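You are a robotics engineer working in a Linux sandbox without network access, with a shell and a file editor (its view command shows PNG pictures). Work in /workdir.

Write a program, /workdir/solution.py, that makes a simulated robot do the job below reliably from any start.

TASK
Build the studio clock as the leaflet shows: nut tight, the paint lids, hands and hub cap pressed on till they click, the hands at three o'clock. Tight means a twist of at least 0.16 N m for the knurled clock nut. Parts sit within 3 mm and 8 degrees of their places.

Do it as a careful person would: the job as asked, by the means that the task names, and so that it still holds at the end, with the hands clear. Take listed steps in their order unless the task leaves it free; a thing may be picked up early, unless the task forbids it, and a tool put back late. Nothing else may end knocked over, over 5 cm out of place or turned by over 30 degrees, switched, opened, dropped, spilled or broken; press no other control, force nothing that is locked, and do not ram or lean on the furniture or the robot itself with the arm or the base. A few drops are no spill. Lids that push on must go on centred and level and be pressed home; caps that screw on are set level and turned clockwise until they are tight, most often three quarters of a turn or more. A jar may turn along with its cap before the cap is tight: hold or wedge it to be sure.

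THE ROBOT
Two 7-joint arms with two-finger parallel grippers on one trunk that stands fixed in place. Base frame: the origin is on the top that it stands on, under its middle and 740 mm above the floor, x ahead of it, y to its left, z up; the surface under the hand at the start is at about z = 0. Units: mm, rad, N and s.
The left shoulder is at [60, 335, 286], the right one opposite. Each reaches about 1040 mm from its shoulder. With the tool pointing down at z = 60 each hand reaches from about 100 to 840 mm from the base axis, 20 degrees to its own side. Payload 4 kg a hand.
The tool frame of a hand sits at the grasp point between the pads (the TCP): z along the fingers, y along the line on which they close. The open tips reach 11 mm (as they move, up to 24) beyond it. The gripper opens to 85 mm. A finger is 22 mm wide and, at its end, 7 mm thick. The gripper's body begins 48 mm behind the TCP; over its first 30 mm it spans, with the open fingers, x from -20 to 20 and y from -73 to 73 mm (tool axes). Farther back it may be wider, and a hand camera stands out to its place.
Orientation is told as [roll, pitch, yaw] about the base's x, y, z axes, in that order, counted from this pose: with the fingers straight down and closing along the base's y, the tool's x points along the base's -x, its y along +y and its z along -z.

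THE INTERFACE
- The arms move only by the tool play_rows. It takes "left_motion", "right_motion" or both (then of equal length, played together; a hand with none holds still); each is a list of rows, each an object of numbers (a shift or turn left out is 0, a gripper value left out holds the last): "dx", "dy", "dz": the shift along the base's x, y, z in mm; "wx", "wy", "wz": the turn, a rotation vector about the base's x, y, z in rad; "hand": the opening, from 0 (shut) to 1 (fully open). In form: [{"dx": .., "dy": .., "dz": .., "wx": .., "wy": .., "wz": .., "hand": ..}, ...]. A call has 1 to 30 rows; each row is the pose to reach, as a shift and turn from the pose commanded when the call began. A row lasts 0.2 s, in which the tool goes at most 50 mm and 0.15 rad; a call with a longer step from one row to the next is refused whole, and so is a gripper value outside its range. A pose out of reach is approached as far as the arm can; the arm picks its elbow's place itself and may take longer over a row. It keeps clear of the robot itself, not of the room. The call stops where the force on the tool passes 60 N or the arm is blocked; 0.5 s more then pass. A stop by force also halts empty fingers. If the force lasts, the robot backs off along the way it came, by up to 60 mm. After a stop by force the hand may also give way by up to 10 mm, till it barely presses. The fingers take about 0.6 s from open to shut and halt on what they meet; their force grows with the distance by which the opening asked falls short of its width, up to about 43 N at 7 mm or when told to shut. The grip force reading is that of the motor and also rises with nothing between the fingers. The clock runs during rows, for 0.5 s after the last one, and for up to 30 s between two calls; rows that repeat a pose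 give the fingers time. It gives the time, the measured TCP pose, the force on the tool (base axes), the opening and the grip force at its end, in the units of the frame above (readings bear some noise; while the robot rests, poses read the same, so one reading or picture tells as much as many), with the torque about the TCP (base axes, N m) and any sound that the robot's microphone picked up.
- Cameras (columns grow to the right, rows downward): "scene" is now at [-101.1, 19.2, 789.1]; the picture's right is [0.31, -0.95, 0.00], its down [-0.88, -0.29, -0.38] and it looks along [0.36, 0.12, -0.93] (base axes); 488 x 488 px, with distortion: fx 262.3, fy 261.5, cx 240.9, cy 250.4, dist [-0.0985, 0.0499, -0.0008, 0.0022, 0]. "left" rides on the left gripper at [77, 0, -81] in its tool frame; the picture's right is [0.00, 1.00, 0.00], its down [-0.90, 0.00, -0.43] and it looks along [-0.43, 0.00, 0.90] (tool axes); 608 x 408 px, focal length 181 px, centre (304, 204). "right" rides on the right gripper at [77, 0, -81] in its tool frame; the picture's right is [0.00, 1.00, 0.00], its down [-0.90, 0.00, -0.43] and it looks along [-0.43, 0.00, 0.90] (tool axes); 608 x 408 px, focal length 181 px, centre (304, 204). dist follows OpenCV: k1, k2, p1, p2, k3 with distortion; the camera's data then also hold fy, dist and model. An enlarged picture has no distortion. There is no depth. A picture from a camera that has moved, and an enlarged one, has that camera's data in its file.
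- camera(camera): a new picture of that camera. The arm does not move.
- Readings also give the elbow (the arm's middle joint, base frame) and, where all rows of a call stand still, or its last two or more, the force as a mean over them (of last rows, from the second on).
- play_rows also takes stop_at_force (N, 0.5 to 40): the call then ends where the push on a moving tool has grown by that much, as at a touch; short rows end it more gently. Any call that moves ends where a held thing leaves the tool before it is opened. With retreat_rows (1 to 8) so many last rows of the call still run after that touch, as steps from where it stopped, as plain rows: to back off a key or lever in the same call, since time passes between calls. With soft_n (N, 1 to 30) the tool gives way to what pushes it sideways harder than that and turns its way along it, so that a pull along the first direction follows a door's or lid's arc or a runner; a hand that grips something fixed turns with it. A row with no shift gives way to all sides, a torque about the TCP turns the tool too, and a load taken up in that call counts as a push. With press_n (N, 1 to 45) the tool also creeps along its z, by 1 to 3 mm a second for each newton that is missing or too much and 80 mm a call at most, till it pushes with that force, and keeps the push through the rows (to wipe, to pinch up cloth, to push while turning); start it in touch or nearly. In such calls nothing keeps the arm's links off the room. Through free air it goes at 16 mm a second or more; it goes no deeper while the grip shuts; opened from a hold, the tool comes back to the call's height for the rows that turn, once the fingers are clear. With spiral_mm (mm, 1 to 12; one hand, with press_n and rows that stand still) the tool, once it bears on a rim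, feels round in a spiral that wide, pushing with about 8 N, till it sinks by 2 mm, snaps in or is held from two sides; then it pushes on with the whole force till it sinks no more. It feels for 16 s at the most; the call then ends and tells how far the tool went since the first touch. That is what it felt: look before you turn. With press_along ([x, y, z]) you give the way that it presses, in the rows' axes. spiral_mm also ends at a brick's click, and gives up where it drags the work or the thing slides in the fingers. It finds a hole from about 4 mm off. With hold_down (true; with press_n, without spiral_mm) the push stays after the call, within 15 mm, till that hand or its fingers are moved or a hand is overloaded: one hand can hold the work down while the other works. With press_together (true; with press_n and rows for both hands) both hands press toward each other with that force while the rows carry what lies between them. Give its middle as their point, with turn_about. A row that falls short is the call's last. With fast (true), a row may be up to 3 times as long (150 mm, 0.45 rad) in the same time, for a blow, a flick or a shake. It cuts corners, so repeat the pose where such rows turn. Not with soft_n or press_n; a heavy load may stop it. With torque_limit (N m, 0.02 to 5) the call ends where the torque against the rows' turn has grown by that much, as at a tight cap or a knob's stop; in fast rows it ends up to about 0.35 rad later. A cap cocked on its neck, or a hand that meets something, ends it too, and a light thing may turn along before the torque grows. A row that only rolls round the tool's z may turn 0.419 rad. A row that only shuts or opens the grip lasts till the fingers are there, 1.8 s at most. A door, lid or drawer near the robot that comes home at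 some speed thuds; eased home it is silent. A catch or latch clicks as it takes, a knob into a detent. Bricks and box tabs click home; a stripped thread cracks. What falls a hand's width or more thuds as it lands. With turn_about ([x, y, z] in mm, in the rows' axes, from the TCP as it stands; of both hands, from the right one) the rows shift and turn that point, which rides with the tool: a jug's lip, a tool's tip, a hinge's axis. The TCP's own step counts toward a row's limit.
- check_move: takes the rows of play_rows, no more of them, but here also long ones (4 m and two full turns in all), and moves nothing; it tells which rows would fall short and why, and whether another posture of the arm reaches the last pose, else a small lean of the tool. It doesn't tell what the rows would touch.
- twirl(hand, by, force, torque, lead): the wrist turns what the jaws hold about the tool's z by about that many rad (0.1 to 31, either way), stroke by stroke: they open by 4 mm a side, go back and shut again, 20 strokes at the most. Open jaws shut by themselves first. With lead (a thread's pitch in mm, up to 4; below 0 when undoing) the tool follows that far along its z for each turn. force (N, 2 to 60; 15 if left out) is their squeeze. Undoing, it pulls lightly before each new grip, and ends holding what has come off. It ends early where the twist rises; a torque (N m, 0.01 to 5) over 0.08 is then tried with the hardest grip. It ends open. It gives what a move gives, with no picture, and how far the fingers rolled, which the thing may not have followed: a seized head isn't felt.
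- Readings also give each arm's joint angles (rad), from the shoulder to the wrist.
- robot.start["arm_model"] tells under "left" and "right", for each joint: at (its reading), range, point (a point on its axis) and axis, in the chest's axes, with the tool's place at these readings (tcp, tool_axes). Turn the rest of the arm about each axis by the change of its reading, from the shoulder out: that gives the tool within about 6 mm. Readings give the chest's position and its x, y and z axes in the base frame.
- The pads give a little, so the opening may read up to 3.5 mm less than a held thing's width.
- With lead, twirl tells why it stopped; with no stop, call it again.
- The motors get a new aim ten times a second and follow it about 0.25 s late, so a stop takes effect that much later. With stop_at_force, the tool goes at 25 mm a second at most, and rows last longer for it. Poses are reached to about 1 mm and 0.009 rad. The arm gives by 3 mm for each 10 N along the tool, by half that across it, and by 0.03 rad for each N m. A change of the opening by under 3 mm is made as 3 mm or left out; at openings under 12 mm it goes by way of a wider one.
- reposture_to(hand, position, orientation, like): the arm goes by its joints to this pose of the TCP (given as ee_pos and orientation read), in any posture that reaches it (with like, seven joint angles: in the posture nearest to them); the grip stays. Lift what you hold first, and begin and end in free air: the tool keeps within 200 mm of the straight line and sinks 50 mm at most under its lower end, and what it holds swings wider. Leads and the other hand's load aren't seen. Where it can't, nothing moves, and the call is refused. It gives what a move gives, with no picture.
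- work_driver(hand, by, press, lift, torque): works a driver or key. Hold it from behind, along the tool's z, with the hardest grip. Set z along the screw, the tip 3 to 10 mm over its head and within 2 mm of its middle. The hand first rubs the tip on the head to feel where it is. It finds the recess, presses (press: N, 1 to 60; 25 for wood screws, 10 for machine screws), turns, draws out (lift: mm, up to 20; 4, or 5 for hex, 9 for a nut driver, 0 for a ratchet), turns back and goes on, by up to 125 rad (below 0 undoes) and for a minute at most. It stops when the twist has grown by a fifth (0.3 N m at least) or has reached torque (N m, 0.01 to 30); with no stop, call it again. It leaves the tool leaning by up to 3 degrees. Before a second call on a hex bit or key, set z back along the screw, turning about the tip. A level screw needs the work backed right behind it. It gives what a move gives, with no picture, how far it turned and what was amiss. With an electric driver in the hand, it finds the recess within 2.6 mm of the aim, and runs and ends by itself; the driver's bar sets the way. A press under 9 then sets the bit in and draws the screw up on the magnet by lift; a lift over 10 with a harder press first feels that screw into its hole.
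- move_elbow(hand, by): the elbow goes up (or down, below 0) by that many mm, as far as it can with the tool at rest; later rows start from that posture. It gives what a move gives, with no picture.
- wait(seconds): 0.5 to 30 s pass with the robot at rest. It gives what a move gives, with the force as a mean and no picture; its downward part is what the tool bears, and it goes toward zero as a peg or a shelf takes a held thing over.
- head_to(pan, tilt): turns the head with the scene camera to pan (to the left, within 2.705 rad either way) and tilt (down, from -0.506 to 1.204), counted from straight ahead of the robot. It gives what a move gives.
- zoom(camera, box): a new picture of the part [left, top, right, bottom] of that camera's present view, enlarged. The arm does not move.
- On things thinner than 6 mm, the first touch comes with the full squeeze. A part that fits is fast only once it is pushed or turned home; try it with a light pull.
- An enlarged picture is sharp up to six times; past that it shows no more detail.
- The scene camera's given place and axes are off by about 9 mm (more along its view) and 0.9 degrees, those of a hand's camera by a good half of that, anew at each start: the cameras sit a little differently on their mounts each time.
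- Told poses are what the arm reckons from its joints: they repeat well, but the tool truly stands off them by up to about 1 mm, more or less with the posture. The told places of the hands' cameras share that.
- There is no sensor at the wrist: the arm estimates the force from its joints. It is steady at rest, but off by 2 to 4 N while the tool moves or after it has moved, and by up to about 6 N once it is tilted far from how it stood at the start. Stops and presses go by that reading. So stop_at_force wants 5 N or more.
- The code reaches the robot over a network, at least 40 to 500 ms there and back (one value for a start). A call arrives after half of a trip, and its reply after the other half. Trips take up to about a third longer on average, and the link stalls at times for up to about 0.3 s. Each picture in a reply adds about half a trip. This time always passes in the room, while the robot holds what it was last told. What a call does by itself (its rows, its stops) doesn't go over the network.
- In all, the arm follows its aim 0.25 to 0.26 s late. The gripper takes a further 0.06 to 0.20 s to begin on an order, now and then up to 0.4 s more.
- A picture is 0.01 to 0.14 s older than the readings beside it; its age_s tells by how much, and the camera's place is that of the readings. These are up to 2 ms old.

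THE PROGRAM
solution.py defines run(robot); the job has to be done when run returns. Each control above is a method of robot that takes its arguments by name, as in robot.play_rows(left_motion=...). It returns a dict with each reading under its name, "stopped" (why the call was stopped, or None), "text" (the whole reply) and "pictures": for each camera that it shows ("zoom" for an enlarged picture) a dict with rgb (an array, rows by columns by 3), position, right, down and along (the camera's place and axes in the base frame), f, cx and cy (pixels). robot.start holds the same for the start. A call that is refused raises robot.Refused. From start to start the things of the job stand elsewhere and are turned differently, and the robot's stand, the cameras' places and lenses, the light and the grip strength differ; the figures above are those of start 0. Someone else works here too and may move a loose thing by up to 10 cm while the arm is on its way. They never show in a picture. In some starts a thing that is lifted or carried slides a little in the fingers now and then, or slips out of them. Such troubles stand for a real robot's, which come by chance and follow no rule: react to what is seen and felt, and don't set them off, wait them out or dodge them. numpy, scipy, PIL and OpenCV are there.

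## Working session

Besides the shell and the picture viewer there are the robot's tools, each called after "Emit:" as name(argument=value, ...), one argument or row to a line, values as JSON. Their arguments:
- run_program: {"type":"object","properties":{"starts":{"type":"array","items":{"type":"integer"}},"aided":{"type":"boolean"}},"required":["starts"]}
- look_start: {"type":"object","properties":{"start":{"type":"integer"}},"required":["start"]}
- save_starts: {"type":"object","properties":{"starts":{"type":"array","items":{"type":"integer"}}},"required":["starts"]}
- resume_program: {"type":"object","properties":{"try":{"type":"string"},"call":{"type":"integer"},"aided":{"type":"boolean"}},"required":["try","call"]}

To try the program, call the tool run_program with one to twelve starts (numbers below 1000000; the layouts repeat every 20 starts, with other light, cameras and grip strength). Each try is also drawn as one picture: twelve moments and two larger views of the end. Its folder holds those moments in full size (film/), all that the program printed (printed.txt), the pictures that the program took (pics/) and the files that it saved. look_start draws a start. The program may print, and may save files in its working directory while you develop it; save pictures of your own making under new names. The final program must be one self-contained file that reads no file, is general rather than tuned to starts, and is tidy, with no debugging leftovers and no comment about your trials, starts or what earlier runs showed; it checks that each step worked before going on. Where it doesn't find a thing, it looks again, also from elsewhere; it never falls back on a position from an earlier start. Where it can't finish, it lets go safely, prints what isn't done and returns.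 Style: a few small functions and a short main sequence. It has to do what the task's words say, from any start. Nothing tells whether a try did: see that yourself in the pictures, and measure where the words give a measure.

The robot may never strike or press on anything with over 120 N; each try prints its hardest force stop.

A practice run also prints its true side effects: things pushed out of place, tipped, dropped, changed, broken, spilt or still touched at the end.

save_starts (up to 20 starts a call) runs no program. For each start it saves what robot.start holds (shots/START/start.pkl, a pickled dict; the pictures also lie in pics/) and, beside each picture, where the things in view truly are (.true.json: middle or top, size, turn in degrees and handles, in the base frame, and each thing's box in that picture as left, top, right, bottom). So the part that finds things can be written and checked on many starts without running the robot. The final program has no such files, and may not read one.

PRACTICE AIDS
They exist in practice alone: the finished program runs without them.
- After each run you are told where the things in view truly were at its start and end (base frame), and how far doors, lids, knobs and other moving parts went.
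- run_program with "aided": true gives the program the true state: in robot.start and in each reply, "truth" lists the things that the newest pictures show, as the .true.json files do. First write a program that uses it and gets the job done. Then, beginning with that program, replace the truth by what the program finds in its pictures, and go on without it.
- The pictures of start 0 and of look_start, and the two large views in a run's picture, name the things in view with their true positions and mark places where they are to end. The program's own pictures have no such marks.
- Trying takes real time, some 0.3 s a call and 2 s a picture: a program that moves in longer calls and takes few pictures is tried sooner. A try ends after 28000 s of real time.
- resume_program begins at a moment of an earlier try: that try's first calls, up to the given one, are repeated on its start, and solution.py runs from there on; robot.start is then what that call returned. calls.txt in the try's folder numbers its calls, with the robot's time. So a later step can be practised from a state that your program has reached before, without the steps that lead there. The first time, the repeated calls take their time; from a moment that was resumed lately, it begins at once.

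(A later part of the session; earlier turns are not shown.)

```bash
cd /workdir && sed -n 420,860p solution.py
```

```text
            steps = contrast(view.sample(pixels - blur * normals, blur), view.sample(pixels + blur * normals, blur), signs)
            scores = np.mean(steps / (steps + 0.08), 1)
            if scores.max() > best[0]:
                best = (scores.max(), pose(*shifts[scores.argmax()]) @ trial)
        frame = best[1]
        if step * scale < 2.5:
            return frame
        reach, turn, step = 1.5 * step, min(turn, 2 * step / size), step / 2.5


def edges(view, shape, frame, reach):
    """For each point of the outline, the strongest edge within reach (pixels) along its normal."""
    points, normals, signs = outline(view, shape, frame)
    if len(points) < 8:
        return points, normals, normals, np.zeros(len(points), bool)
    pixels = view.project(apply(frame, points))
    offsets = np.arange(-reach - 1.5, reach + 1.6, 0.5)
    colours = view.sample(pixels[:, None] + normals[:, None] * offsets[:, None])
    steps = length(colours[:, 4:] - colours[:, :-4]) * (contrast(colours[:, :-4], colours[:, 4:], signs[:, None]) > 0)
    rows, peak = np.arange(len(points)), np.clip(steps.argmax(1), 1, steps.shape[1] - 2)
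    before, top, after = (steps[rows, peak + k] for k in (-1, 0, 1))
    fine = offsets[peak + 2] + 0.25 * (before - after) / np.minimum(before - 2 * top + after, -1e-6)
    return points, normals, pixels + normals * fine[:, None], (top >= np.maximum(before, after)) & (top > 7)


def adjust(views, shape, place, slack, reaches=(5, 3, 2.5)):
    """Fits numbers, each known to within its slack, to the edges; place turns them into the shape's pose.

    Gives the numbers and the share of the outline that lies on edges."""
    def misses(numbers):
        frame = place(numbers * slack)
        return np.concatenate([np.sum((view.project(apply(frame, points[found])) - pixels[found]) * normals[found], 1)
                               for view, (points, normals, pixels, found) in zip(views, matches)])

    def costs(numbers):
        miss = misses(numbers)
        return np.r_[np.sign(miss) * np.sqrt(np.log1p((3 * miss / reach) ** 2)) / 2, numbers]

    numbers = np.zeros(len(slack))
    for reach in reaches:
        frame = place(numbers * slack)
        matches = [edges(view, shape, frame, reach) for view in views]
        numbers = least_squares(costs, numbers, x_scale="jac", max_nfev=15).x
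    return numbers * slack, np.sum(np.abs(misses(numbers)) < 1.3) / max(sum(len(m[0]) for m in matches), 25)


def locate(view, shape, guess, reach, turn=0.0, rise=0.0, tip=0.0):
    """The pose of a shape near a guess, and the share of its outline that the picture confirms."""
    frame = search(view, shape, guess, reach, turn)
    slack = np.array([3, 3, rise, tip, tip, min(turn, 0.1)])
    numbers, share = adjust([view], shape, lambda numbers: shifted(frame, numbers), slack)
    return shifted(frame, numbers), share


def locate_held(view, shape, guess, hand, turn):
    """The pose of a shape that may have slid along the pads and turned on them, and the share that is confirmed."""
    pads = hand[:3, [2, 0, 1]]
    frame = search(view, shape, pose(*3 * pads[:, 0]) @ guess, 7, turn, pads[:, [0, 2, 2]] * (1, 0.2, 1))
    slack = np.array([3, 0.1, 0.5, 0.01, 0.01, 0.005 + turn / 8])
    numbers, share = adjust([view], shape, lambda numbers: shifted(frame, numbers, pads), slack)
    return shifted(frame, numbers, pads), share


def calibrate(views, shape, frames):
    """The camera's mount with which all views show the shape in one place, that place, and the share confirmed."""
    def place(numbers):
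        for view in views:
            view.camera = view.told @ mount @ nudge(numbers[:6])
        return middle @ pose(numbers[6], numbers[7], 0, numbers[8])

    def costs(numbers):
        points = apply(place(numbers * slack), shape.points)
        misses = [(view.project(points) - pixels).ravel() / 10 for view, pixels in zip(views, seen)]
        return np.concatenate([*misses, numbers])

    seen = [view.project(apply(frame, shape.points)) for view, frame in zip(views, frames)]
    mount, middle = np.linalg.inv(views[0].told) @ views[0].camera, pose(*xy(frames[0]), 0, heading(frames[0]))
    slack = np.array([6, 6, 6, 0.012, 0.012, 0.012, 20, 20, 0.1])
    numbers = least_squares(costs, np.zeros(9)).x * slack
    mount, middle = mount @ nudge(numbers[:6]), place(numbers)
    numbers, share = adjust(views, shape, place, slack / 2)
    return mount @ nudge(numbers[:6]), place(numbers), share


def spot(view, marks, ground, yaws):
    """Level poses at which a thing's marks fit the picture, each with its score, the best first."""
    colours, points = marks[0]
    size = max(length(points[:, :2]).max() for _, points in marks)
    stride = int(np.clip(size * view.focal / view.camera[2, 3] / 16, 1, 12))
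    pixels = np.argwhere(among(colours)[view.labels[::stride, ::stride]] == 1)[:, ::-1] * stride
    anchors = view.on_level(pixels, ground + points[0, 2])
    anchors = anchors[length(anchors - view.camera[:3, 3]) < 1400]
    trials = []
    for yaw in yaws:
        turn = pose(yaw=yaw)
        places = anchors - apply(turn, points[0])
        scores = np.ones(len(places))
        for names, marked in marks:
            scores = scores * view.has(names, places[:, None] + apply(turn, marked)).mean(1)
            places, scores = places[scores > 0.15], scores[scores > 0.15]
        trials.append(np.c_[places, np.full(len(places), yaw), scores])
    trials, found = np.vstack(trials), []
    while len(trials) and len(found) < 3:
        best = trials[trials[:, 4].argmax()]
        near = length(trials[:, :2] - best[:2]) < size
        alike = trials[near & (trials[:, 4] > 0.9 * best[4]) & (trials[:, 3] == best[3])]
        found.append((best[4], pose(*alike.mean(0)[:4])))
        trials = trials[~near]
    return found


# ---------------------------------------------------------------- finding things

@dataclass
class Sighting:
    score: float
    frame: np.ndarray
    view: View


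def fit(view, marks, frame):
    return np.prod([view.has(colours, apply(frame, points)).mean() for colours, points in marks])


def pin_holes(view, frame):
    """How much darker a palette in this pose is where its pin holes should be."""
    def tone(radius):
        return view.sample(view.project(apply(frame, [circle(radius, 8, pin, 12) for pin in PINS]))).mean()

    return 1 - tone(2.4) / tone(7)


def right_way_round(view, frame, before=None):
    """The palette's wells look the same at every hour; its outline tells the turn, with its pin holes or its turn before."""
    def score(trial):
        hint = pin_holes(view, trial) if before is None else 0.15 * (abs(wrap(heading(trial) - before)) < PI / 12)
        return fit(view, palette.marks, trial) + hint

    return max((frame @ pose(yaw=yaw) for yaw in angles(12)), key=score)


def fallen_palette(view, near):
    """The pose of a palette that may lean any way near a spot, and the share of its outline that is confirmed."""
    fits = [locate(view, PALETTE, leaning(pose(*near, 15 + 55 * angle), angle, toward), 45, 0.27, rise=15, tip=0.15)
            for angle, count in ((0, 1), (0.18, 6), (0.37, 10), (0.55, 12)) for toward in angles(count)]
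    fits.sort(key=lambda fit: -fit[1])
    fits = [locate(view, PALETTE, frame, 8, 0.1, rise=15, tip=0.15) for frame, _ in fits[:5]]
    frame, share = max(fits, key=lambda fit: fit[1])
    return right_way_round(view, frame), share


def sightings(view, part, ground, before=None):
    """Where a picture may show the part, judged by its colours and its outline; before is its last known pose."""
    found, guesses = [], spot(view, part.marks, ground, angles(part.yaws))
    if part.keyed and before is not None:
        guesses.append((fit(view, part.marks, before), before))
    for colours, guess in guesses:
        turn = PI if part in (back, movement) else 0.2 * part.keyed
        frame, share = locate(view, part.shape, guess, 3 + part.shape.size / 8, turn, rise=4)
        score = share * (1 + colours) / 2 if part is palette or guess is before else colours * (1 + share) / 2
        found.append(Sighting(score, right_way_round(view, frame) if part is palette else frame, view))
    return found


def likeliest(found, near):
    """The best of some sightings; those near the given pose count for more."""
    return max(found, key=lambda seen: seen.score - length(xy(seen.frame) - xy(near)) / 3000, default=None)


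def at_level(view, frame, z):
    """The level pose at this height that looks the same from the camera."""
    return pose(*view.on_level(view.project(frame[:3, 3]), z), heading(frame))


def crossing(views, points):
    """The point nearest to the lines of sight to these points."""
    rays = [point - view.camera[:3, 3] for view, point in zip(views, points)]
    across = [np.eye(3) - np.outer(ray, ray) / (ray @ ray) for ray in rays]
    return np.linalg.solve(sum(across), sum(matrix @ point for matrix, point in zip(across, points)))


def stray(z, grounds):
    """How unlikely it is that a thing's lowest point is at this height."""
    return 0.06 * max(min(abs(z + 0.7 - ground) for ground in grounds) - 1.5, 0)


def wrong_end(view, part, frame):
    """How unlikely this pose is by the end that it shows: a lid's underside is plain, the cap's has a dark bore."""
    def tones(z, inner, outer):
        points = [circle(radius, z, count=24) for radius in np.arange(inner, outer, 0.5)]
        return view.sample(view.project(apply(frame, points)), 2.0).sum(-1)

    ray = view.camera[:3, 3] - apply(frame, part.shape.centre)
    facing = ray @ frame[:3, 2] / length(ray)
    if part not in (*lids, cap) or abs(facing) < 0.35:
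        return 0.0
    if part is cap:
        end = tones(10.5 * (facing > 0), 1, 4.6)
        underside = end.min() < 0.47 * np.median(end)
    else:
        end = tones(17.3, 2, 10.1) if facing > 0 else tones(0, 2, 8.1)
        underside = np.abs(np.diff(end, 2, 0)).max(0).mean() < 0.038 * (end.mean() + 60)
    return 0.4 * (underside == (facing > 0))


def tumbled(views, part, upright, grounds):
    """The upright, leaning or lying pose that best fits a picture from above and a close one, and its score."""
    shape, found = Shape(part.shape.solids) if part.shape.solids else part.shape, []
    ground = min(grounds, key=lambda ground: abs(ground - upright[2, 3]))
    for angle, toward in [(0, 0), *itertools.product(part.leans, angles(8))]:
        guess = shape.resting(leaning(upright, angle, toward), xy(upright), ground)
        above, share_above = locate(views[0], shape, guess, 6, 0.1 if part.keyed else 0.4, tip=0.05)
        close, share = locate(views[1], shape, above, 7, 0.1, rise=4, tip=0.15)
        centres = [apply(frame, shape.centre) for frame in (above, close)]
        frame = pose(*crossing(views, centres) - centres[1]) @ close
        doubt = stray(shape.foot(frame), grounds) + wrong_end(views[1], part, close) + 0.05 * (angle > 0)
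        found.append((frame, np.sqrt(share_above * share) - doubt))
    return max(found, key=lambda pair: pair[1])


class Table:
    """Where the top was seen to be bare, and where the leaflets and the wall stand."""
    CELL = 8.0
    GRID = np.stack(np.meshgrid(np.arange(-160, 960, CELL), np.arange(-1200, 1600, CELL), [0.0], indexing="ij"), -1)[:, :, 0]

    def __init__(self, views, low):
        seen = np.any([view.has("table", self.GRID) == 1 for view in views], 0)
        self.bare = cv2.medianBlur(seen.astype(np.uint8), 3) > 0
        self.wall = np.percentile(self.GRID[self.bare][:, 0], 99.5)
        tall = ~self.bare & (self.GRID[..., 0] > LANE + 70)
        for frame in low:
            tall &= length(self.GRID[..., :2] - xy(frame)) > 125
        tall = binary_opening(tall, np.ones((7, 18)))
        self.from_tall = (distance_transform_edt(~tall) - distance_transform_edt(tall)) * self.CELL

    def read(self, chart, points):
        cells = (points[..., :2] - self.GRID[0, 0, :2]) / self.CELL
        return map_coordinates(chart, np.moveaxis(cells, -1, 0), order=1, mode="nearest")

    def on_leaflet(self, frame):
        return self.read(self.from_tall, frame[None, :3, 3])[0] < -20

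    def room(self, points, taken, spared):
        """How far the points are from all that lies on the top; taken and spared are (spot, radius) pairs."""
        bare = self.bare.copy()
        for discs, value in ((spared, True), (taken, False)):
            for middle, radius in discs:
                bare[length(self.GRID[..., :2] - middle) < radius] = value
        return self.read(distance_transform_edt(bare) * self.CELL, points)

    def clearance(self, points):
        """How far points in the air are from the wall and from the leaflets, which lean back."""
        return np.minimum(self.read(self.from_tall, points - 0.55 * points[:, 2:] * [1, 0, 0]), self.wall - points[:, 0])


# ---------------------------------------------------------------- arms

DOWN = np.diag([-1.0, 1.0, -1.0, 1.0])
FROM_TIPS = DOWN @ pose(z=-24)
LENS = np.array([77.0, 0.0, -81.0])
LENS_AXES = np.array([[0, 1, 0], [-0.903, 0, -0.43], [-0.43, 0, 0.903]])
ROW_KEYS = ("dx", "dy", "dz", "wx", "wy", "wz")
CARRY = 90.0    # height of the finger tips on the way
ALOFT = 135.0   # their height over a palette that leans
LANE = 330.0    # long ways keep this near to the robot, off the leaflet
BODY = np.vstack([box((-20, 20), (-73, 0, 73), [-48]), box((-45, 60, 100), (-30, 30), (-70, -110)),
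                  circle(50, -300, count=8)])
PALM = box((-20, 20), (-45, 45), (-32, -72))
# The robot's own mast, with the bracket at its foot, and its shoulders: middle and radius.
POSTS = [((0, 0), 48), ((-70, 0), 45), ((48, 0), 35), ((60, 335), 55), ((60, -335), 55)]


def stance_at(spot, z, yaw, tilt=0.0, slant=0.0):
    """A stance: where the shut finger tips end, a yaw that counts turns, a tilt about the closing line and its slant."""
    return np.array([spot[0], spot[1], z, yaw, tilt, slant], float)


def tool(stance):
    """The tool's pose in a stance."""
    x, y, z, yaw, tilt, slant = stance
    return pose(x, y, z + 11 * abs(np.sin(tilt)), yaw, 0, slant) @ pose(pitch=tilt) @ FROM_TIPS


def stance_of(frame, yaw_near):
    """The stance for a pose of the tool; a slight slant counts as none."""
    yaw = np.arctan2(-frame[0, 1], frame[1, 1])
    tilt = np.arctan2(frame[2, 0], -frame[2, 2])
    slant = np.arcsin(frame[2, 1]) if abs(frame[2, 1]) > 0.03 else 0.0
    end = apply(frame, (0, 0, 24))
    return stance_at(end, end[2] - 11 * abs(np.sin(tilt)), yaw_near + wrap(yaw - yaw_near), tilt, slant)


def raised(stance, by):
    return stance_at(stance, stance[2] + by, *stance[3:])


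def at_height(stance, z):
    return raised(stance, z - stance[2])


def finger(opening, side):
    """One finger's hull in the tool frame."""
    end, pad = np.interp(opening, [0, 25, 35, 56, 73, 85], [24, 23.7, 22.8, 19.7, 15.5, 11]), opening / 2
    section = [(11, 0, end), (11, 7.5, end), (13, 14, end - 8), (18, 36, end - 62), (11, 0, end - 38)]
    return np.array([(sign * x, side * (pad + y), z) for x, y, z in section for sign in (1, -1)])


def finger_skin(opening):
    """Points on the lower part of both fingers, in the tool frame."""
    end = finger(opening, 1)[0, 2]
    return np.vstack([box(np.linspace(-half, half, 5), side * (opening / 2 + np.linspace(0, thick, 3)), [end - rise])
                      for half, thick, rise in ((11, 7.5, 0), (13, 14, 8), (14, 19, 20), (15, 24, 32)) for side in (1, -1)])


def outside(value, low, high):
    return np.maximum(0, np.maximum(low - value, value - high))


def from_posts(points):
    return min(length(points[..., :2] - middle).min() - radius for middle, radius in POSTS)


class Arm:
    def __init__(self, robot, side):
        self.robot, self.side = robot, side
        self.sign = 1 if side == "left" else -1
        self.shoulder = np.array([60.0, 335.0 * self.sign])
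        self.front = self.shoulder + (320, 0)
        self.mount, self.calibrated, self.parked = np.eye(4), False, False
        self.clicked = False    # whether the part at hand was heard to snap home
        self.load = None        # the pose of a held part in the tool's frame
        self.source = None      # the stance in which it was taken
        self.read(robot.start)
        self.rejoin(2 * PI * self.sign * (self.joints[6] < 0))

    def read(self, reply):
        def value(name):
            return np.array(reply[f"{self.side}_{name}"])
        self.now = pose(*value("ee_pos"), *value("orientation")[::-1]) @ DOWN
        self.opening, self.joints = float(value("opening")), value("joint angles")
        self.force = length(value("contact_force"))
        self.clicked |= "snap" in reply.get("text", "").partition("heard")[2][:80]
        return reply

    def rejoin(self, yaw_near):
        """Takes the measured pose for the commanded one."""
        self.stance, self.aim = stance_of(self.now, yaw_near), self.now.copy()

    def height(self):
        return stance_of(self.now, 0.0)[2]

    def bearing(self, spot):
        return np.arctan2(*(spot[:2] - self.shoulder)[::-1])

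    def within(self, spot, near, far):
        """The nearest spot whose distance from the shoulder lies between near and far."""
        return self.shoulder + np.clip(length(spot[:2] - self.shoulder), near, far) * direction(self.bearing(spot))

    def yaw(self, spot, roll):
        """The yaw at which the wrist is rolled this far from its stop; it is at ease from 0.4 to 5.2."""
        return self.bearing(spot) + self.sign * roll

    def nearest_yaw(self, spot, *rolls):
        """The yaw that is nearest to the present one and has the wrist between two rolls."""
        return np.clip(self.stance[3], *sorted(self.yaw(spot, roll) for roll in rolls))

    def stance_for(self, frame):
        return stance_of(frame, self.yaw(frame[:3, 3], 2.8))

    def strain(self, stance):
        """How awkward a stance is: near 0 at ease, over 5 out of reach or in touch with the robot's own posts."""
        frame = tool(stance)
        wrist, body = apply(frame, (0, 0, -307)), apply(frame, BODY)
        roll = self.sign * (stance[3] - self.bearing(wrist))
        reach = outside(length(wrist[:2] - self.shoulder), 243, 700) / 4
        bend = 5 * outside(roll, 0.4, 5.2) + 0.05 * abs(roll - 2.8) + 5 * outside(stance[4] * np.cos(roll), -0.6, 0.6)
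        near = max(0, 25 - from_posts(body)) / 8 + max(0, 160 - length(wrist[:2] - self.shoulder * (1, -1))) / 20
        return reach + bend + near + max(0, 30 - body[:, 2].min()) / 5

    # Moving

    def play(self, rows, **options):
        return self.read(self.robot.play_rows(**{self.side + "_motion": rows}, **options))

    def row(self, stance):
        goal = tool(stance)
        turn = Rotation.from_matrix(goal[:3, :3] @ self.aim[:3, :3].T).as_rotvec()
        return dict(zip(ROW_KEYS, map(float, np.r_[goal[:3, 3] - self.aim[:3, 3], turn])))

    def line(self, stances, step, angle):
        """Stances at most a step and an angle apart that lead through the given ones."""
        way, last = [], self.stance
        for goal in stances:
            change = goal - last
            count = int(np.ceil(max(length(change[:3]) / step, length(change[3:]) / angle, 1e-9)))
            way += [last + change * k / count for k in range(1, count + 1)]
            last = goal
        return way

    def move(self, *stances, opening=None, step=40.0, angle=0.125, dwell=0, **options):
        """Goes through the stances in straight lines; tells why it did not arrive, if it didn't."""
        way = self.line(stances, step, angle)
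        way += way[-1:] * dwell
        for first in range(0, len(way), 22):
            leg = way[first:first + 22]
            rows = [self.row(stance) for stance in leg]
            if opening is not None:
                rows[0]["hand"] = opening / 85
            stopped = self.play(rows, **options)["stopped"]
            miss = self.now[:3, 3] - tool(leg[-1])[:3, 3]
            slew = abs(wrap(stance_of(self.now, 0.0)[3] - leg[-1][3]))
            if stopped or length(miss) > (2 if first + 22 >= len(way) else 8) or slew > 0.05:
                self.rejoin(min(leg, key=lambda stance: np.abs((tool(stance) - self.now) * [99, 99, 99, 1]).sum())[3])
                return stopped or "fell short"
            self.stance, self.aim = leg[-1], pose(*miss / 4) @ tool(leg[-1])
        return None

    def go(self, *stances, **options):
        """Moves through free air; where it gets stuck up there, it backs off toward its own side."""
        why = self.move(*stances, **options)
        if why == "fell short" and length(self.stance[:3] - stances[-1][:3]) < 25 and self.force < 10:
            why = self.move(stances[-1], **options)
        if why:
            if self.stance[2] > 76:
                self.move(stance_at(self.stance[:2] + np.clip(self.front - self.stance[:2], -50, 50), *self.stance[2:]))
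            raise Trouble(f"the {self.side} arm was stopped: {why}")

    def route(self, start, goal):
        """A way through the air that keeps off the leaflet and leads round the robot's own posts."""
        start, goal = (at_height(stance, max(stance[2], CARRY)) for stance in (start, goal))
        if length(goal[:2] - start[:2]) < 130 and abs(goal[3] - start[3]) < 0.4:
            return [start, goal]
        way = np.linspace(start, goal, 7)
        way[:, 0], way[:, 4] = np.minimum(way[:, 0], LANE), np.clip(way[:, 4], -0.45, 0.45)
        wrists = 331 * np.sin(way[:, 4:5]) * direction(way[:, 3])
        posts = [(np.tile(middle, (len(way), 1)), radius + 140) for middle, radius in POSTS]
        for middles, radius in [*posts, (self.shoulder - wrists, 255)]:
            depth = np.sqrt(np.maximum(radius ** 2 - (way[:, 1] - middles[:, 1]) ** 2, 0))
            way[:, 0] = np.where(depth > 0, np.maximum(way[:, 0], middles[:, 0] + depth), way[:, 0])
        return [start, *way, goal]
```

```bash
cd /workdir && sed -n 860,1290p solution.py
```

```text
    def reaches(self, *goals):
        """Whether the arm can travel to these stances in turn."""
        way = [stance for start, goal in zip((self.stance, *goals), goals) for stance in (*self.route(start, goal), goal)]
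        rows = [self.row(stance) for stance in self.line(way, 400, 1.2)]
        return "every row is in reach" in self.robot.check_move(**{self.side + "_motion": rows[:30]})["text"]

    def travel(self, goal, **options):
        self.go(*self.route(self.stance, goal), goal, dwell=2, **options)

    def swing(self, spot, z, yaw):
        """Goes by the joints, high up, into the natural posture."""
        if self.stance[2] < 140:
            self.travel(stance_at(self.front, 150, self.nearest_yaw(self.front, 1, 4.6)))
        bearing = self.bearing(spot)
        like = [-self.sign * bearing, 0.3, 0.0, 1.6, 0.0, 1.3, PI - self.sign * (yaw - bearing)]
        self.read(self.robot.reposture_to(hand=self.side, position=tool(stance_at(spot, z, yaw))[:3, 3].tolist(),
                                          orientation=[0.0, 0.0, float(wrap(yaw))], like=[*map(float, like)]))
        self.rejoin(yaw)
        self.parked = False

    def park(self):
        if not self.parked:
            self.swing(self.shoulder + 420 * direction(1.2 * self.sign), 200, 2.7 * self.sign)
            self.parked = True

    def start_afresh(self):
        """Goes into the natural posture, with the elbow up, in front of the shoulder."""
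        ready = stance_at(self.front, CARRY + 20, 2.7 * self.sign)
        if length(self.stance - ready) > 1:
            self.swing(self.front, 150, ready[3])
            self.go(ready)
        return self

    def limber(self):
        """Comes down to the work, or out of a cramped posture."""
        if self.stance[2] > 140 or self.joints[1] < 0.15 or abs(self.joints[2]) > 1.4:
            self.start_afresh()
        return self

    def roll_to(self, yaw, **options):
        """Turns the upright tool about its own axis."""
        return self.move(stance_at(self.stance, self.stance[2], yaw), **{"angle": 0.39, **options})

    def lower(self, stance, force=9):
        """Lowers the tool until it is there or bears on something; gives the height that is left."""
        for _ in range(4):
            before = self.height()
            if not self.move(stance, step=4, dwell=2, stop_at_force=force) or self.height() > before - 1:
                break
        return self.height() - stance[2]

    def press(self, force, rows=8):
        """Pushes straight down, giving way to the sides."""
        self.play([{}] * rows, press_n=force, press_along=[0, 0, -1], soft_n=2)
        self.rejoin(self.stance[3])

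    def ease(self):
        """Takes the strain of a push out of the arm."""
        self.press(1.5, rows=10)

    def grip(self, opening):
        for _ in range(6):
            if not self.play([{"hand": opening / 85}])["stopped"]:
                return
            self.rejoin(self.stance[3])
        raise Trouble(f"the {self.side} fingers do not get to their opening")

    def look(self, point=None, radius=None):
        """A picture of the hand's camera, enlarged to a ball about a point."""
        zoom = 1.0
        if point is not None:
            ray = apply(np.linalg.inv(self.mount), LENS_AXES @ (apply(np.linalg.inv(self.now), point) - LENS))
            zoom = np.clip(204 * ray[2] / (180.6 * radius), 1, 6)
        if zoom < 1.1:
            picture = self.robot.camera(camera=self.side)["pictures"][self.side]
        else:
            whole = np.array([304.0, 204.0])
            middle = np.clip(whole + 180.6 * ray[:2] / ray[2], whole / zoom, 2 * whole - whole / zoom)
            corners = np.r_[middle - whole / zoom, middle + whole / zoom]
            picture = self.robot.zoom(camera=self.side, box=corners.tolist())["pictures"]["zoom"]
        view = View(picture, self.mount)
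        view.blockers = [apply(self.now, solid) for solid in (PALM, finger(self.opening, 1), finger(self.opening, -1))]
        return view


# ---------------------------------------------------------------- what the robot knows of the bench

class Bench:
    def __init__(self, robot):
        self.robot = robot
        self.arms = [Arm(robot, "left"), Arm(robot, "right")]
        self.arm = self.arms[0]     # the arm at work
        self.clock = None           # the clock's frame
        self.shaft = np.zeros(2)    # the shaft's place in that frame
        self.built = []             # the parts that are on the clock
        self.placed = None          # the part that was last let go at its seat
        self.wound = 0.0            # how far the nut has been turned down
        self.seen = {}              # the newest sighting of each loose part
        self.stand = None           # the pose that a fallen palette has to be brought back to
        self.wary = False           # whether a try at the present part has failed
        self.doubts = []            # (part, spot) pairs at which taking the part has failed
        self.misses = []            # stances in which a grip has failed
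        self.rail = None            # the pose of the rail that the gasket and the washer lie on
        self.table = None

    def use(self, arm):
        """Clears the way for one arm."""
        for other in self.arms:
            if other is not arm:
                other.park()
        self.arm = arm
        return arm

    def nearest_arm(self, frame):
        return min(self.arms, key=lambda arm: length(xy(frame) - arm.shoulder))

    def overlook(self, y):
        """Holds a hand's camera high above the table at this y."""
        arm = self.use(self.arms[0 if y > 100 else 1])
        arm.swing(arm.within(np.array([LANE, y]), 390, 620), 300, arm.sign * PI / 2)
        return arm

    def wide_views(self):
        yield from map(View, self.robot.start["pictures"].values())
        for y in (250, 650, -150):
            yield self.overlook(y).look()

    def find_back(self):
        for view in self.wide_views():
            for score, frame in spot(view, back.marks, 0, [0]):
                if score > 0.75:
                    self.clock = frame
                    return
        raise Trouble("the clock's back is nowhere to be seen")

    def make_ready(self, arm):
        """Calibrates an arm's camera, unless that is done, on a loose round part that lies well for it."""
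        def cost(part):
            middle = xy(self.seen[part].frame)
            return abs(length(middle - arm.shoulder) - 470) + 3 * outside(from_posts(middle), 130, np.inf)

        if not arm.calibrated:
            loose = [part for part in lids if part in self.seen] or [part for part in [cap] if part in self.seen]
            if not loose:
                raise Trouble(f"there is nothing to calibrate the {arm.side} camera on")
            self.calibrate(arm, min(loose, key=cost))
        return arm

    def calibrate(self, arm, part):
        """Finds how the hand's camera sits, from views of one thing with the wrist rolled in steps."""
        guess = self.clock if part is back else self.seen[part].frame
        self.use(arm).limber()
        for _ in range(4):
            middle, views, frames = arm.within(xy(guess), 250, 690), [], []
            for roll in np.linspace(0.6, 5.0, 5):
                stance = stance_at(middle, 75, arm.yaw(middle, roll))
                arm.go(stance, angle=0.39, dwell=2) if views else arm.travel(stance, opening=85)
                views.append(arm.look(guess[:3, 3], part.shape.size / 2 + 45))
                frame = self.glimpse(views[-1], part, guess, [frame[2, 3] for frame in frames[-1:]] or (0, -9, 9, -18, 18))
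                if frame is None:
                    break
                frames.append(frame)
            else:
                mount, guess, share = calibrate(views, part.shape, frames)
                if share > 0.55:
                    arm.mount, arm.calibrated = mount, True
                    self.clock = guess if part is back else self.clock
                    return
            found = [Sighting(score, frame, None) for score, frame in spot(arm.look(), part.marks, 0, [0])]
            guess = likeliest(found, guess).frame if found else guess
        raise Trouble(f"the {arm.side} camera could not be calibrated")

    @staticmethod
    def glimpse(view, part, guess, heights):
        """The pose of a thing near a guess, by a camera that is not yet calibrated."""
        for height in heights:
            found = likeliest(sightings(view, part, height), guess)
            if found and found.score > 0.4 and length(xy(found.frame) - xy(guess)) < 45:
                frame, share = locate(view, part.shape, found.frame, 2, 0.02 * part.keyed, rise=6, tip=0.01)
                if share > 0.55:
                    return frame
        return None

    def survey(self):
        """Looks over the table from above and notes where each loose part lies."""
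        loose = [part for part in STEPS if part not in self.built]
        views, found = [], []
        for y in xy(self.clock)[1] + np.array([260, -100, -460]):
            arm = self.overlook(y)
            wide = arm.look()
            tiles = [self.masked(arm.look(np.array([x, y + side, 0]), 170)) for x in (160, 470) for side in (-110, 110)]
            views += [wide, *tiles]
            for part in loose:
                for view in [wide] if part is palette else tiles:
                    found += [(part, seen) for seen in sightings(view, part, part.grounds[0])]
        best = self.sort_out(found)
        self.table = Table(views, [self.clock] + [best[part].frame for part in [palette] if part in best])
        self.seen = self.sort_out([(part, seen) for part, seen in found if not self.table.on_leaflet(seen.frame)])
        self.align_rings()

    def sort_out(self, found):
        """The most credible sighting of each part, no two of them at one spot."""
        best = {}
        for part, seen in sorted(found, key=lambda pair: -self.belief(*pair)):
            free = all(length(xy(seen.frame) - xy(other.frame)) > 14 for other in best.values())
            if part not in best and seen.score > 0.2 and free:
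                best[part] = seen
        return best

    def search_for(self, part):
        self.survey()
        if part not in self.seen:
            raise Trouble(f"the {part.name} is nowhere to be seen")
        return self.seen[part]

    def belief(self, part, seen):
        """A sighting counts for more where the part lay before, and for less where it has misled."""
        def near(spot):
            return length(xy(seen.frame) - spot) < 14

        doubts = sum(what is part and near(spot) for what, spot in self.doubts)
        known = part in self.seen and near(xy(self.seen[part].frame))
        return seen.score - length(xy(seen.frame) - xy(self.clock)) / 3000 - 0.1 * doubts + 0.2 * known

    def doubt(self, part):
        """Gives up a sighting that has misled."""
        self.doubts.append((part, xy(self.seen.pop(part).frame)))

    def lose(self, part, frame):
        """Notes that a part has left the fingers in this pose; only the palette is sure to lie right below."""
        last = self.seen.pop(part)
        if part is palette:
            self.stand = last.frame if self.stand is None else self.stand
            self.seen[part] = replace(last, frame=frame)

    def align_rings(self):
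        """Notes the rail that the gasket and the washer lie on, and gives them its heading."""
        lying = [self.seen[part] for part in (gasket, washer) if part in self.seen]
        if self.rail is None and len(lying) == 2:
            first, second = (xy(seen.frame) for seen in lying)
            self.rail = pose(*(first + second) / 2, 0, np.arctan2(*(second - first)[::-1]))
        for seen in lying * (self.rail is not None):
            seen.frame = pose(*seen.frame[:3, 3], heading(self.rail))

    def over_rail(self, points):
        if self.rail is None:
            return np.zeros(len(points), bool)
        return np.all(np.abs(apply(np.linalg.inv(self.rail), points)[:, :2]) < (42, 7), 1)

    def gap(self, points):
        """How far these points are from what the clock has at their heights."""
        rows, local = columns(self.built), apply(np.linalg.inv(self.clock), points)
        gaps = length(local[..., None, :2] - rows[:, :2]) - rows[:, 2]
        return np.where(local[..., 2:] < rows[:, 3], gaps, np.inf).min(-1)

    def grounds(self, part, frame):
        """The heights at which a part may lie there; a low one fits under the palette's rim."""
        if part is not palette and self.gap(frame[:3, 3] * (1, 1, 0)) < (5 if part in lids else -9):
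            return (29 if palette in self.built else 20,)
        return part.grounds

    def room(self, points, clock=True):
        """How far these points are from all that lies on the table, the clock included or not."""
        taken = [(xy(seen.frame), min(part.shape.size, 40)) for part, seen in self.seen.items()]
        discs = [(xy(self.clock @ pose(x, y)), radius) for x, y, radius, _ in columns(self.built)]
        if clock:
            return self.table.room(points, taken + [(spot, radius + 4) for spot, radius in discs], [])
        return self.table.room(points, taken, [(spot, radius + 22) for spot, radius in discs])

    def masked(self, view, parts=None):
        """Hides fitted parts in a picture, lest they be taken for others; by default all that stand on the palette."""
        for part in self.built[STEPS.index(washer):] if parts is None else parts:
            view.blockers.append(apply(self.seat(part), part.shape.bulk * (1.15, 1.15, 1)))
        return view

    def sight_clock(self, arm, hiding=(), turn=0.06):
        """Measures the clock's pose, and follows it if it was moved."""
        for _ in range(2):
            view = arm.look(self.clock[:3, 3] + (0, 0, 25), 85)
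            view.blockers += hiding
            frame, share = locate(view, face([*self.built, self.placed]), self.clock, 5, turn, rise=1.5, tip=0.005)
            if share > 0.45:
                self.clock = pose(*frame[:3, 3], heading(frame))
                return
            self.seek_clock(arm.look())
        raise Trouble("the clock is not where it was")

    def seek_clock(self, view):
        """Looks for the clock anywhere in a wide picture; tells whether it was found."""
        for whole in [back] * (palette not in self.built) + [palette] * (gasket in self.built):
            shape, unseat = face([*self.built, whole]), np.linalg.inv(whole.seat)
            guesses = [frame @ unseat for _, frame in spot(view, whole.marks, whole.seat[2, 3], angles(whole.yaws))]
            fits = [locate(view, shape, guess, 16, PI if whole is back else 0.27, rise=1.5)
                    for guess in [self.clock, *guesses] if length(xy(guess) - xy(self.clock)) < 150]
            frame, share = max(fits, key=lambda fit: fit[1])
            if share > 0.55:
                if whole is palette:
                    frame = right_way_round(view, frame @ whole.seat, heading(self.clock)) @ unseat
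                    self.placed = self.placed if palette in self.built else palette
                self.clock = frame
                return True
        return False

    def find_clock(self):
        """Looks for the clock from high above."""
        if not any(self.seek_clock(self.overlook(xy(self.clock)[1] + side).look()) for side in (0, 200, -200)):
            raise Trouble("the clock is nowhere to be seen")

    def sight_shaft(self, arm):
        """Measures where the shaft stands, for the movement has play in its pocket."""
        middle = xy(self.clock)
        self.use(arm).limber()
        arm.travel(stance_at(arm.within(middle, 240, 705), 80, arm.nearest_yaw(middle, 0.6, 5)), opening=45)
        self.sight_clock(arm)
        guess = self.clock @ pose(*self.shaft, 4)
        frame, share = locate(arm.look(guess[:3, 3] + (0, 0, 50), 15), Shape(SHAFT[1:]), guess, 2.5)
        if share > 0.4:
            self.shaft = xy(np.linalg.inv(self.clock) @ frame)

    def seat(self, part):
        """Where a part belongs."""
        on_shaft = part is not movement and part not in lids
        return self.clock @ pose(*self.shaft * on_shaft * (0.5 if part is palette else 1)) @ part.seat


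# ---------------------------------------------------------------- choosing grips

TILTS = (0.0, 0.1, -0.1, 0.2, -0.2, 0.32, -0.32, 0.45)


@dataclass
class Plan:
    cost: float
    arm: Arm
    pick: np.ndarray
    put: np.ndarray
    final: bool = True      # false if the part is only taken to a spare place
    handle: Part = None     # what is gripped, if that is not the part's body


def awkwardness(bench, arm, stance):
    gap = bench.table.clearance(apply(tool(stance), BODY)).min()
    return arm.strain(stance) + max(0, 25 - gap) / 5


def stance_through(arm, point, z, yaw, tilt):
    """The stance at this height in which the tool's axis runs through a point."""
    spot = point[:2] - direction(yaw) * np.tan(tilt) * (point[2] - z - 11 * abs(np.sin(tilt)))
    return arm.stance_for(tool(stance_at(spot, z, yaw, tilt)))


def grips(part, frame):
    """The turns at which a part can be gripped; a ring that lies on the rail is taken across it."""
    return (0, PI) if part in (gasket, washer) and frame[2, 3] > 12 else part.grips


def pick_stance(arm, part, frame, grip, tilt):
    """The stance for gripping an upright part."""
    ground = frame[2, 3]
    z = ground + (part.tip if ground > 12 or part in (movement, palette) else max(part.tip, 0.4))
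    return stance_through(arm, apply(frame @ pose(yaw=grip), part.middle), z, heading(frame) + grip, tilt)


def footing(bench, part, seen, stance):
    """The share of the ground under the open fingers that something else takes up."""
    reach = part.gape / 2 + np.array([3, 8, 13, 18])
    points = apply(pose(*stance[:2], seen.frame[2, 3] + 4, stance[3]), box((-13, -7, 0, 7, 13), np.r_[reach, -reach], [0]))
    above_strip = stance[2] > 8.5 or seen.frame[2, 3] > 4
    return 1 - np.mean(seen.view.has(GROUND + " brown" if above_strip else "table", points) * ~bench.over_rail(points))


def crowding(bench, part, stance):
    """How far fingers that are opened for a part come too near to the clock."""
    return max(0, 3 - bench.gap(apply(tool(stance), finger_skin(part.gape + 2))).min())


def hemmed_in(bench, part, pick):
    """Whether a part on the table lies too close to the clock to be gripped or, after a mishap, to be seen whole."""
    frame = bench.seen[part].frame
    return frame[2, 3] < 20 and (crowding(bench, part, pick) > 3 or bench.wary and bench.gap(apply(frame, (0, 0, 9))) < 18)


def likeness(pick, other):
    """Two for stances whose fingers close along much the same line, three if they are alike in all."""
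    same_line = length(pick[:2] - other[:2]) < 14 and abs(np.sin(pick[3] - other[3])) < 0.3
    return 2 * same_line + np.all(np.abs(pick - other) < (4, 4, 4, 0.3, 0.05, 0.05))


def pick_cost(bench, arm, part, seen, pick):
    failures = sum(likeness(pick, miss) for miss in bench.misses)
    clutter = 0 if part in (palette, stem) else 8 * footing(bench, part, seen, pick) + min(crowding(bench, part, pick), 6)
    return awkwardness(bench, arm, pick) + clutter + failures + (0.5 if arm.parked else 0.1 * abs(pick[3] - arm.stance[3]))


def put_cost(bench, arm, part, put):
    return awkwardness(bench, arm, put) + (crowding(bench, part, put) / 2 if part in lids else 0)


def overhang(grip):
    """The cost of holding the palette by two wells that are far from its heavy end."""
    return 0.6 * (grip - PI) ** 2


def best_put(bench, arm, part, hold, goal, free):
    """The least awkward stance that brings a held part to the goal, with its cost; free leaves its turn open."""
    stances = [arm.stance_for(goal @ pose(yaw=yaw) @ np.linalg.inv(hold)) for yaw in angles(24 if free else 1)]
    costs = [put_cost(bench, arm, part, stance) for stance in stances]
    return min(costs), stances[np.argmin(costs)]


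def plans(bench, arms, part, seen, goal, free, fuss):
    """Ways for one arm to take a part to the goal, the best first; fuss is the cost of tilting the tool."""
    found, turns = [], grips(part, seen.frame)
    for arm in arms:
        for tilt in TILTS[:1] if part is palette else TILTS:
            picks = [pick_stance(arm, part, seen.frame, grip, tilt) for grip in turns]
            costs = [pick_cost(bench, arm, part, seen, pick) + overhang(grip) * (part is palette)
                     for pick, grip in zip(picks, turns)]
            for index in np.argsort(costs)[:7 if part is palette else 2]:
                if costs[index] < 12:
                    hold = np.linalg.inv(tool(picks[index])) @ seen.frame
                    cost, put = best_put(bench, arm, part, hold, goal, free)
                    found.append(Plan(costs[index] + cost + fuss * abs(put[4]), arm, picks[index], put))
    return sorted(found, key=lambda plan: plan.cost)


def stance_on(seat, yaw, tilt):
    """The stance in the air with the lowest point of the finger tips above a seat."""
    return stance_at(xy(seat) - 8 * np.sign(tilt) * direction(yaw), CARRY - 8, yaw, tilt)
```

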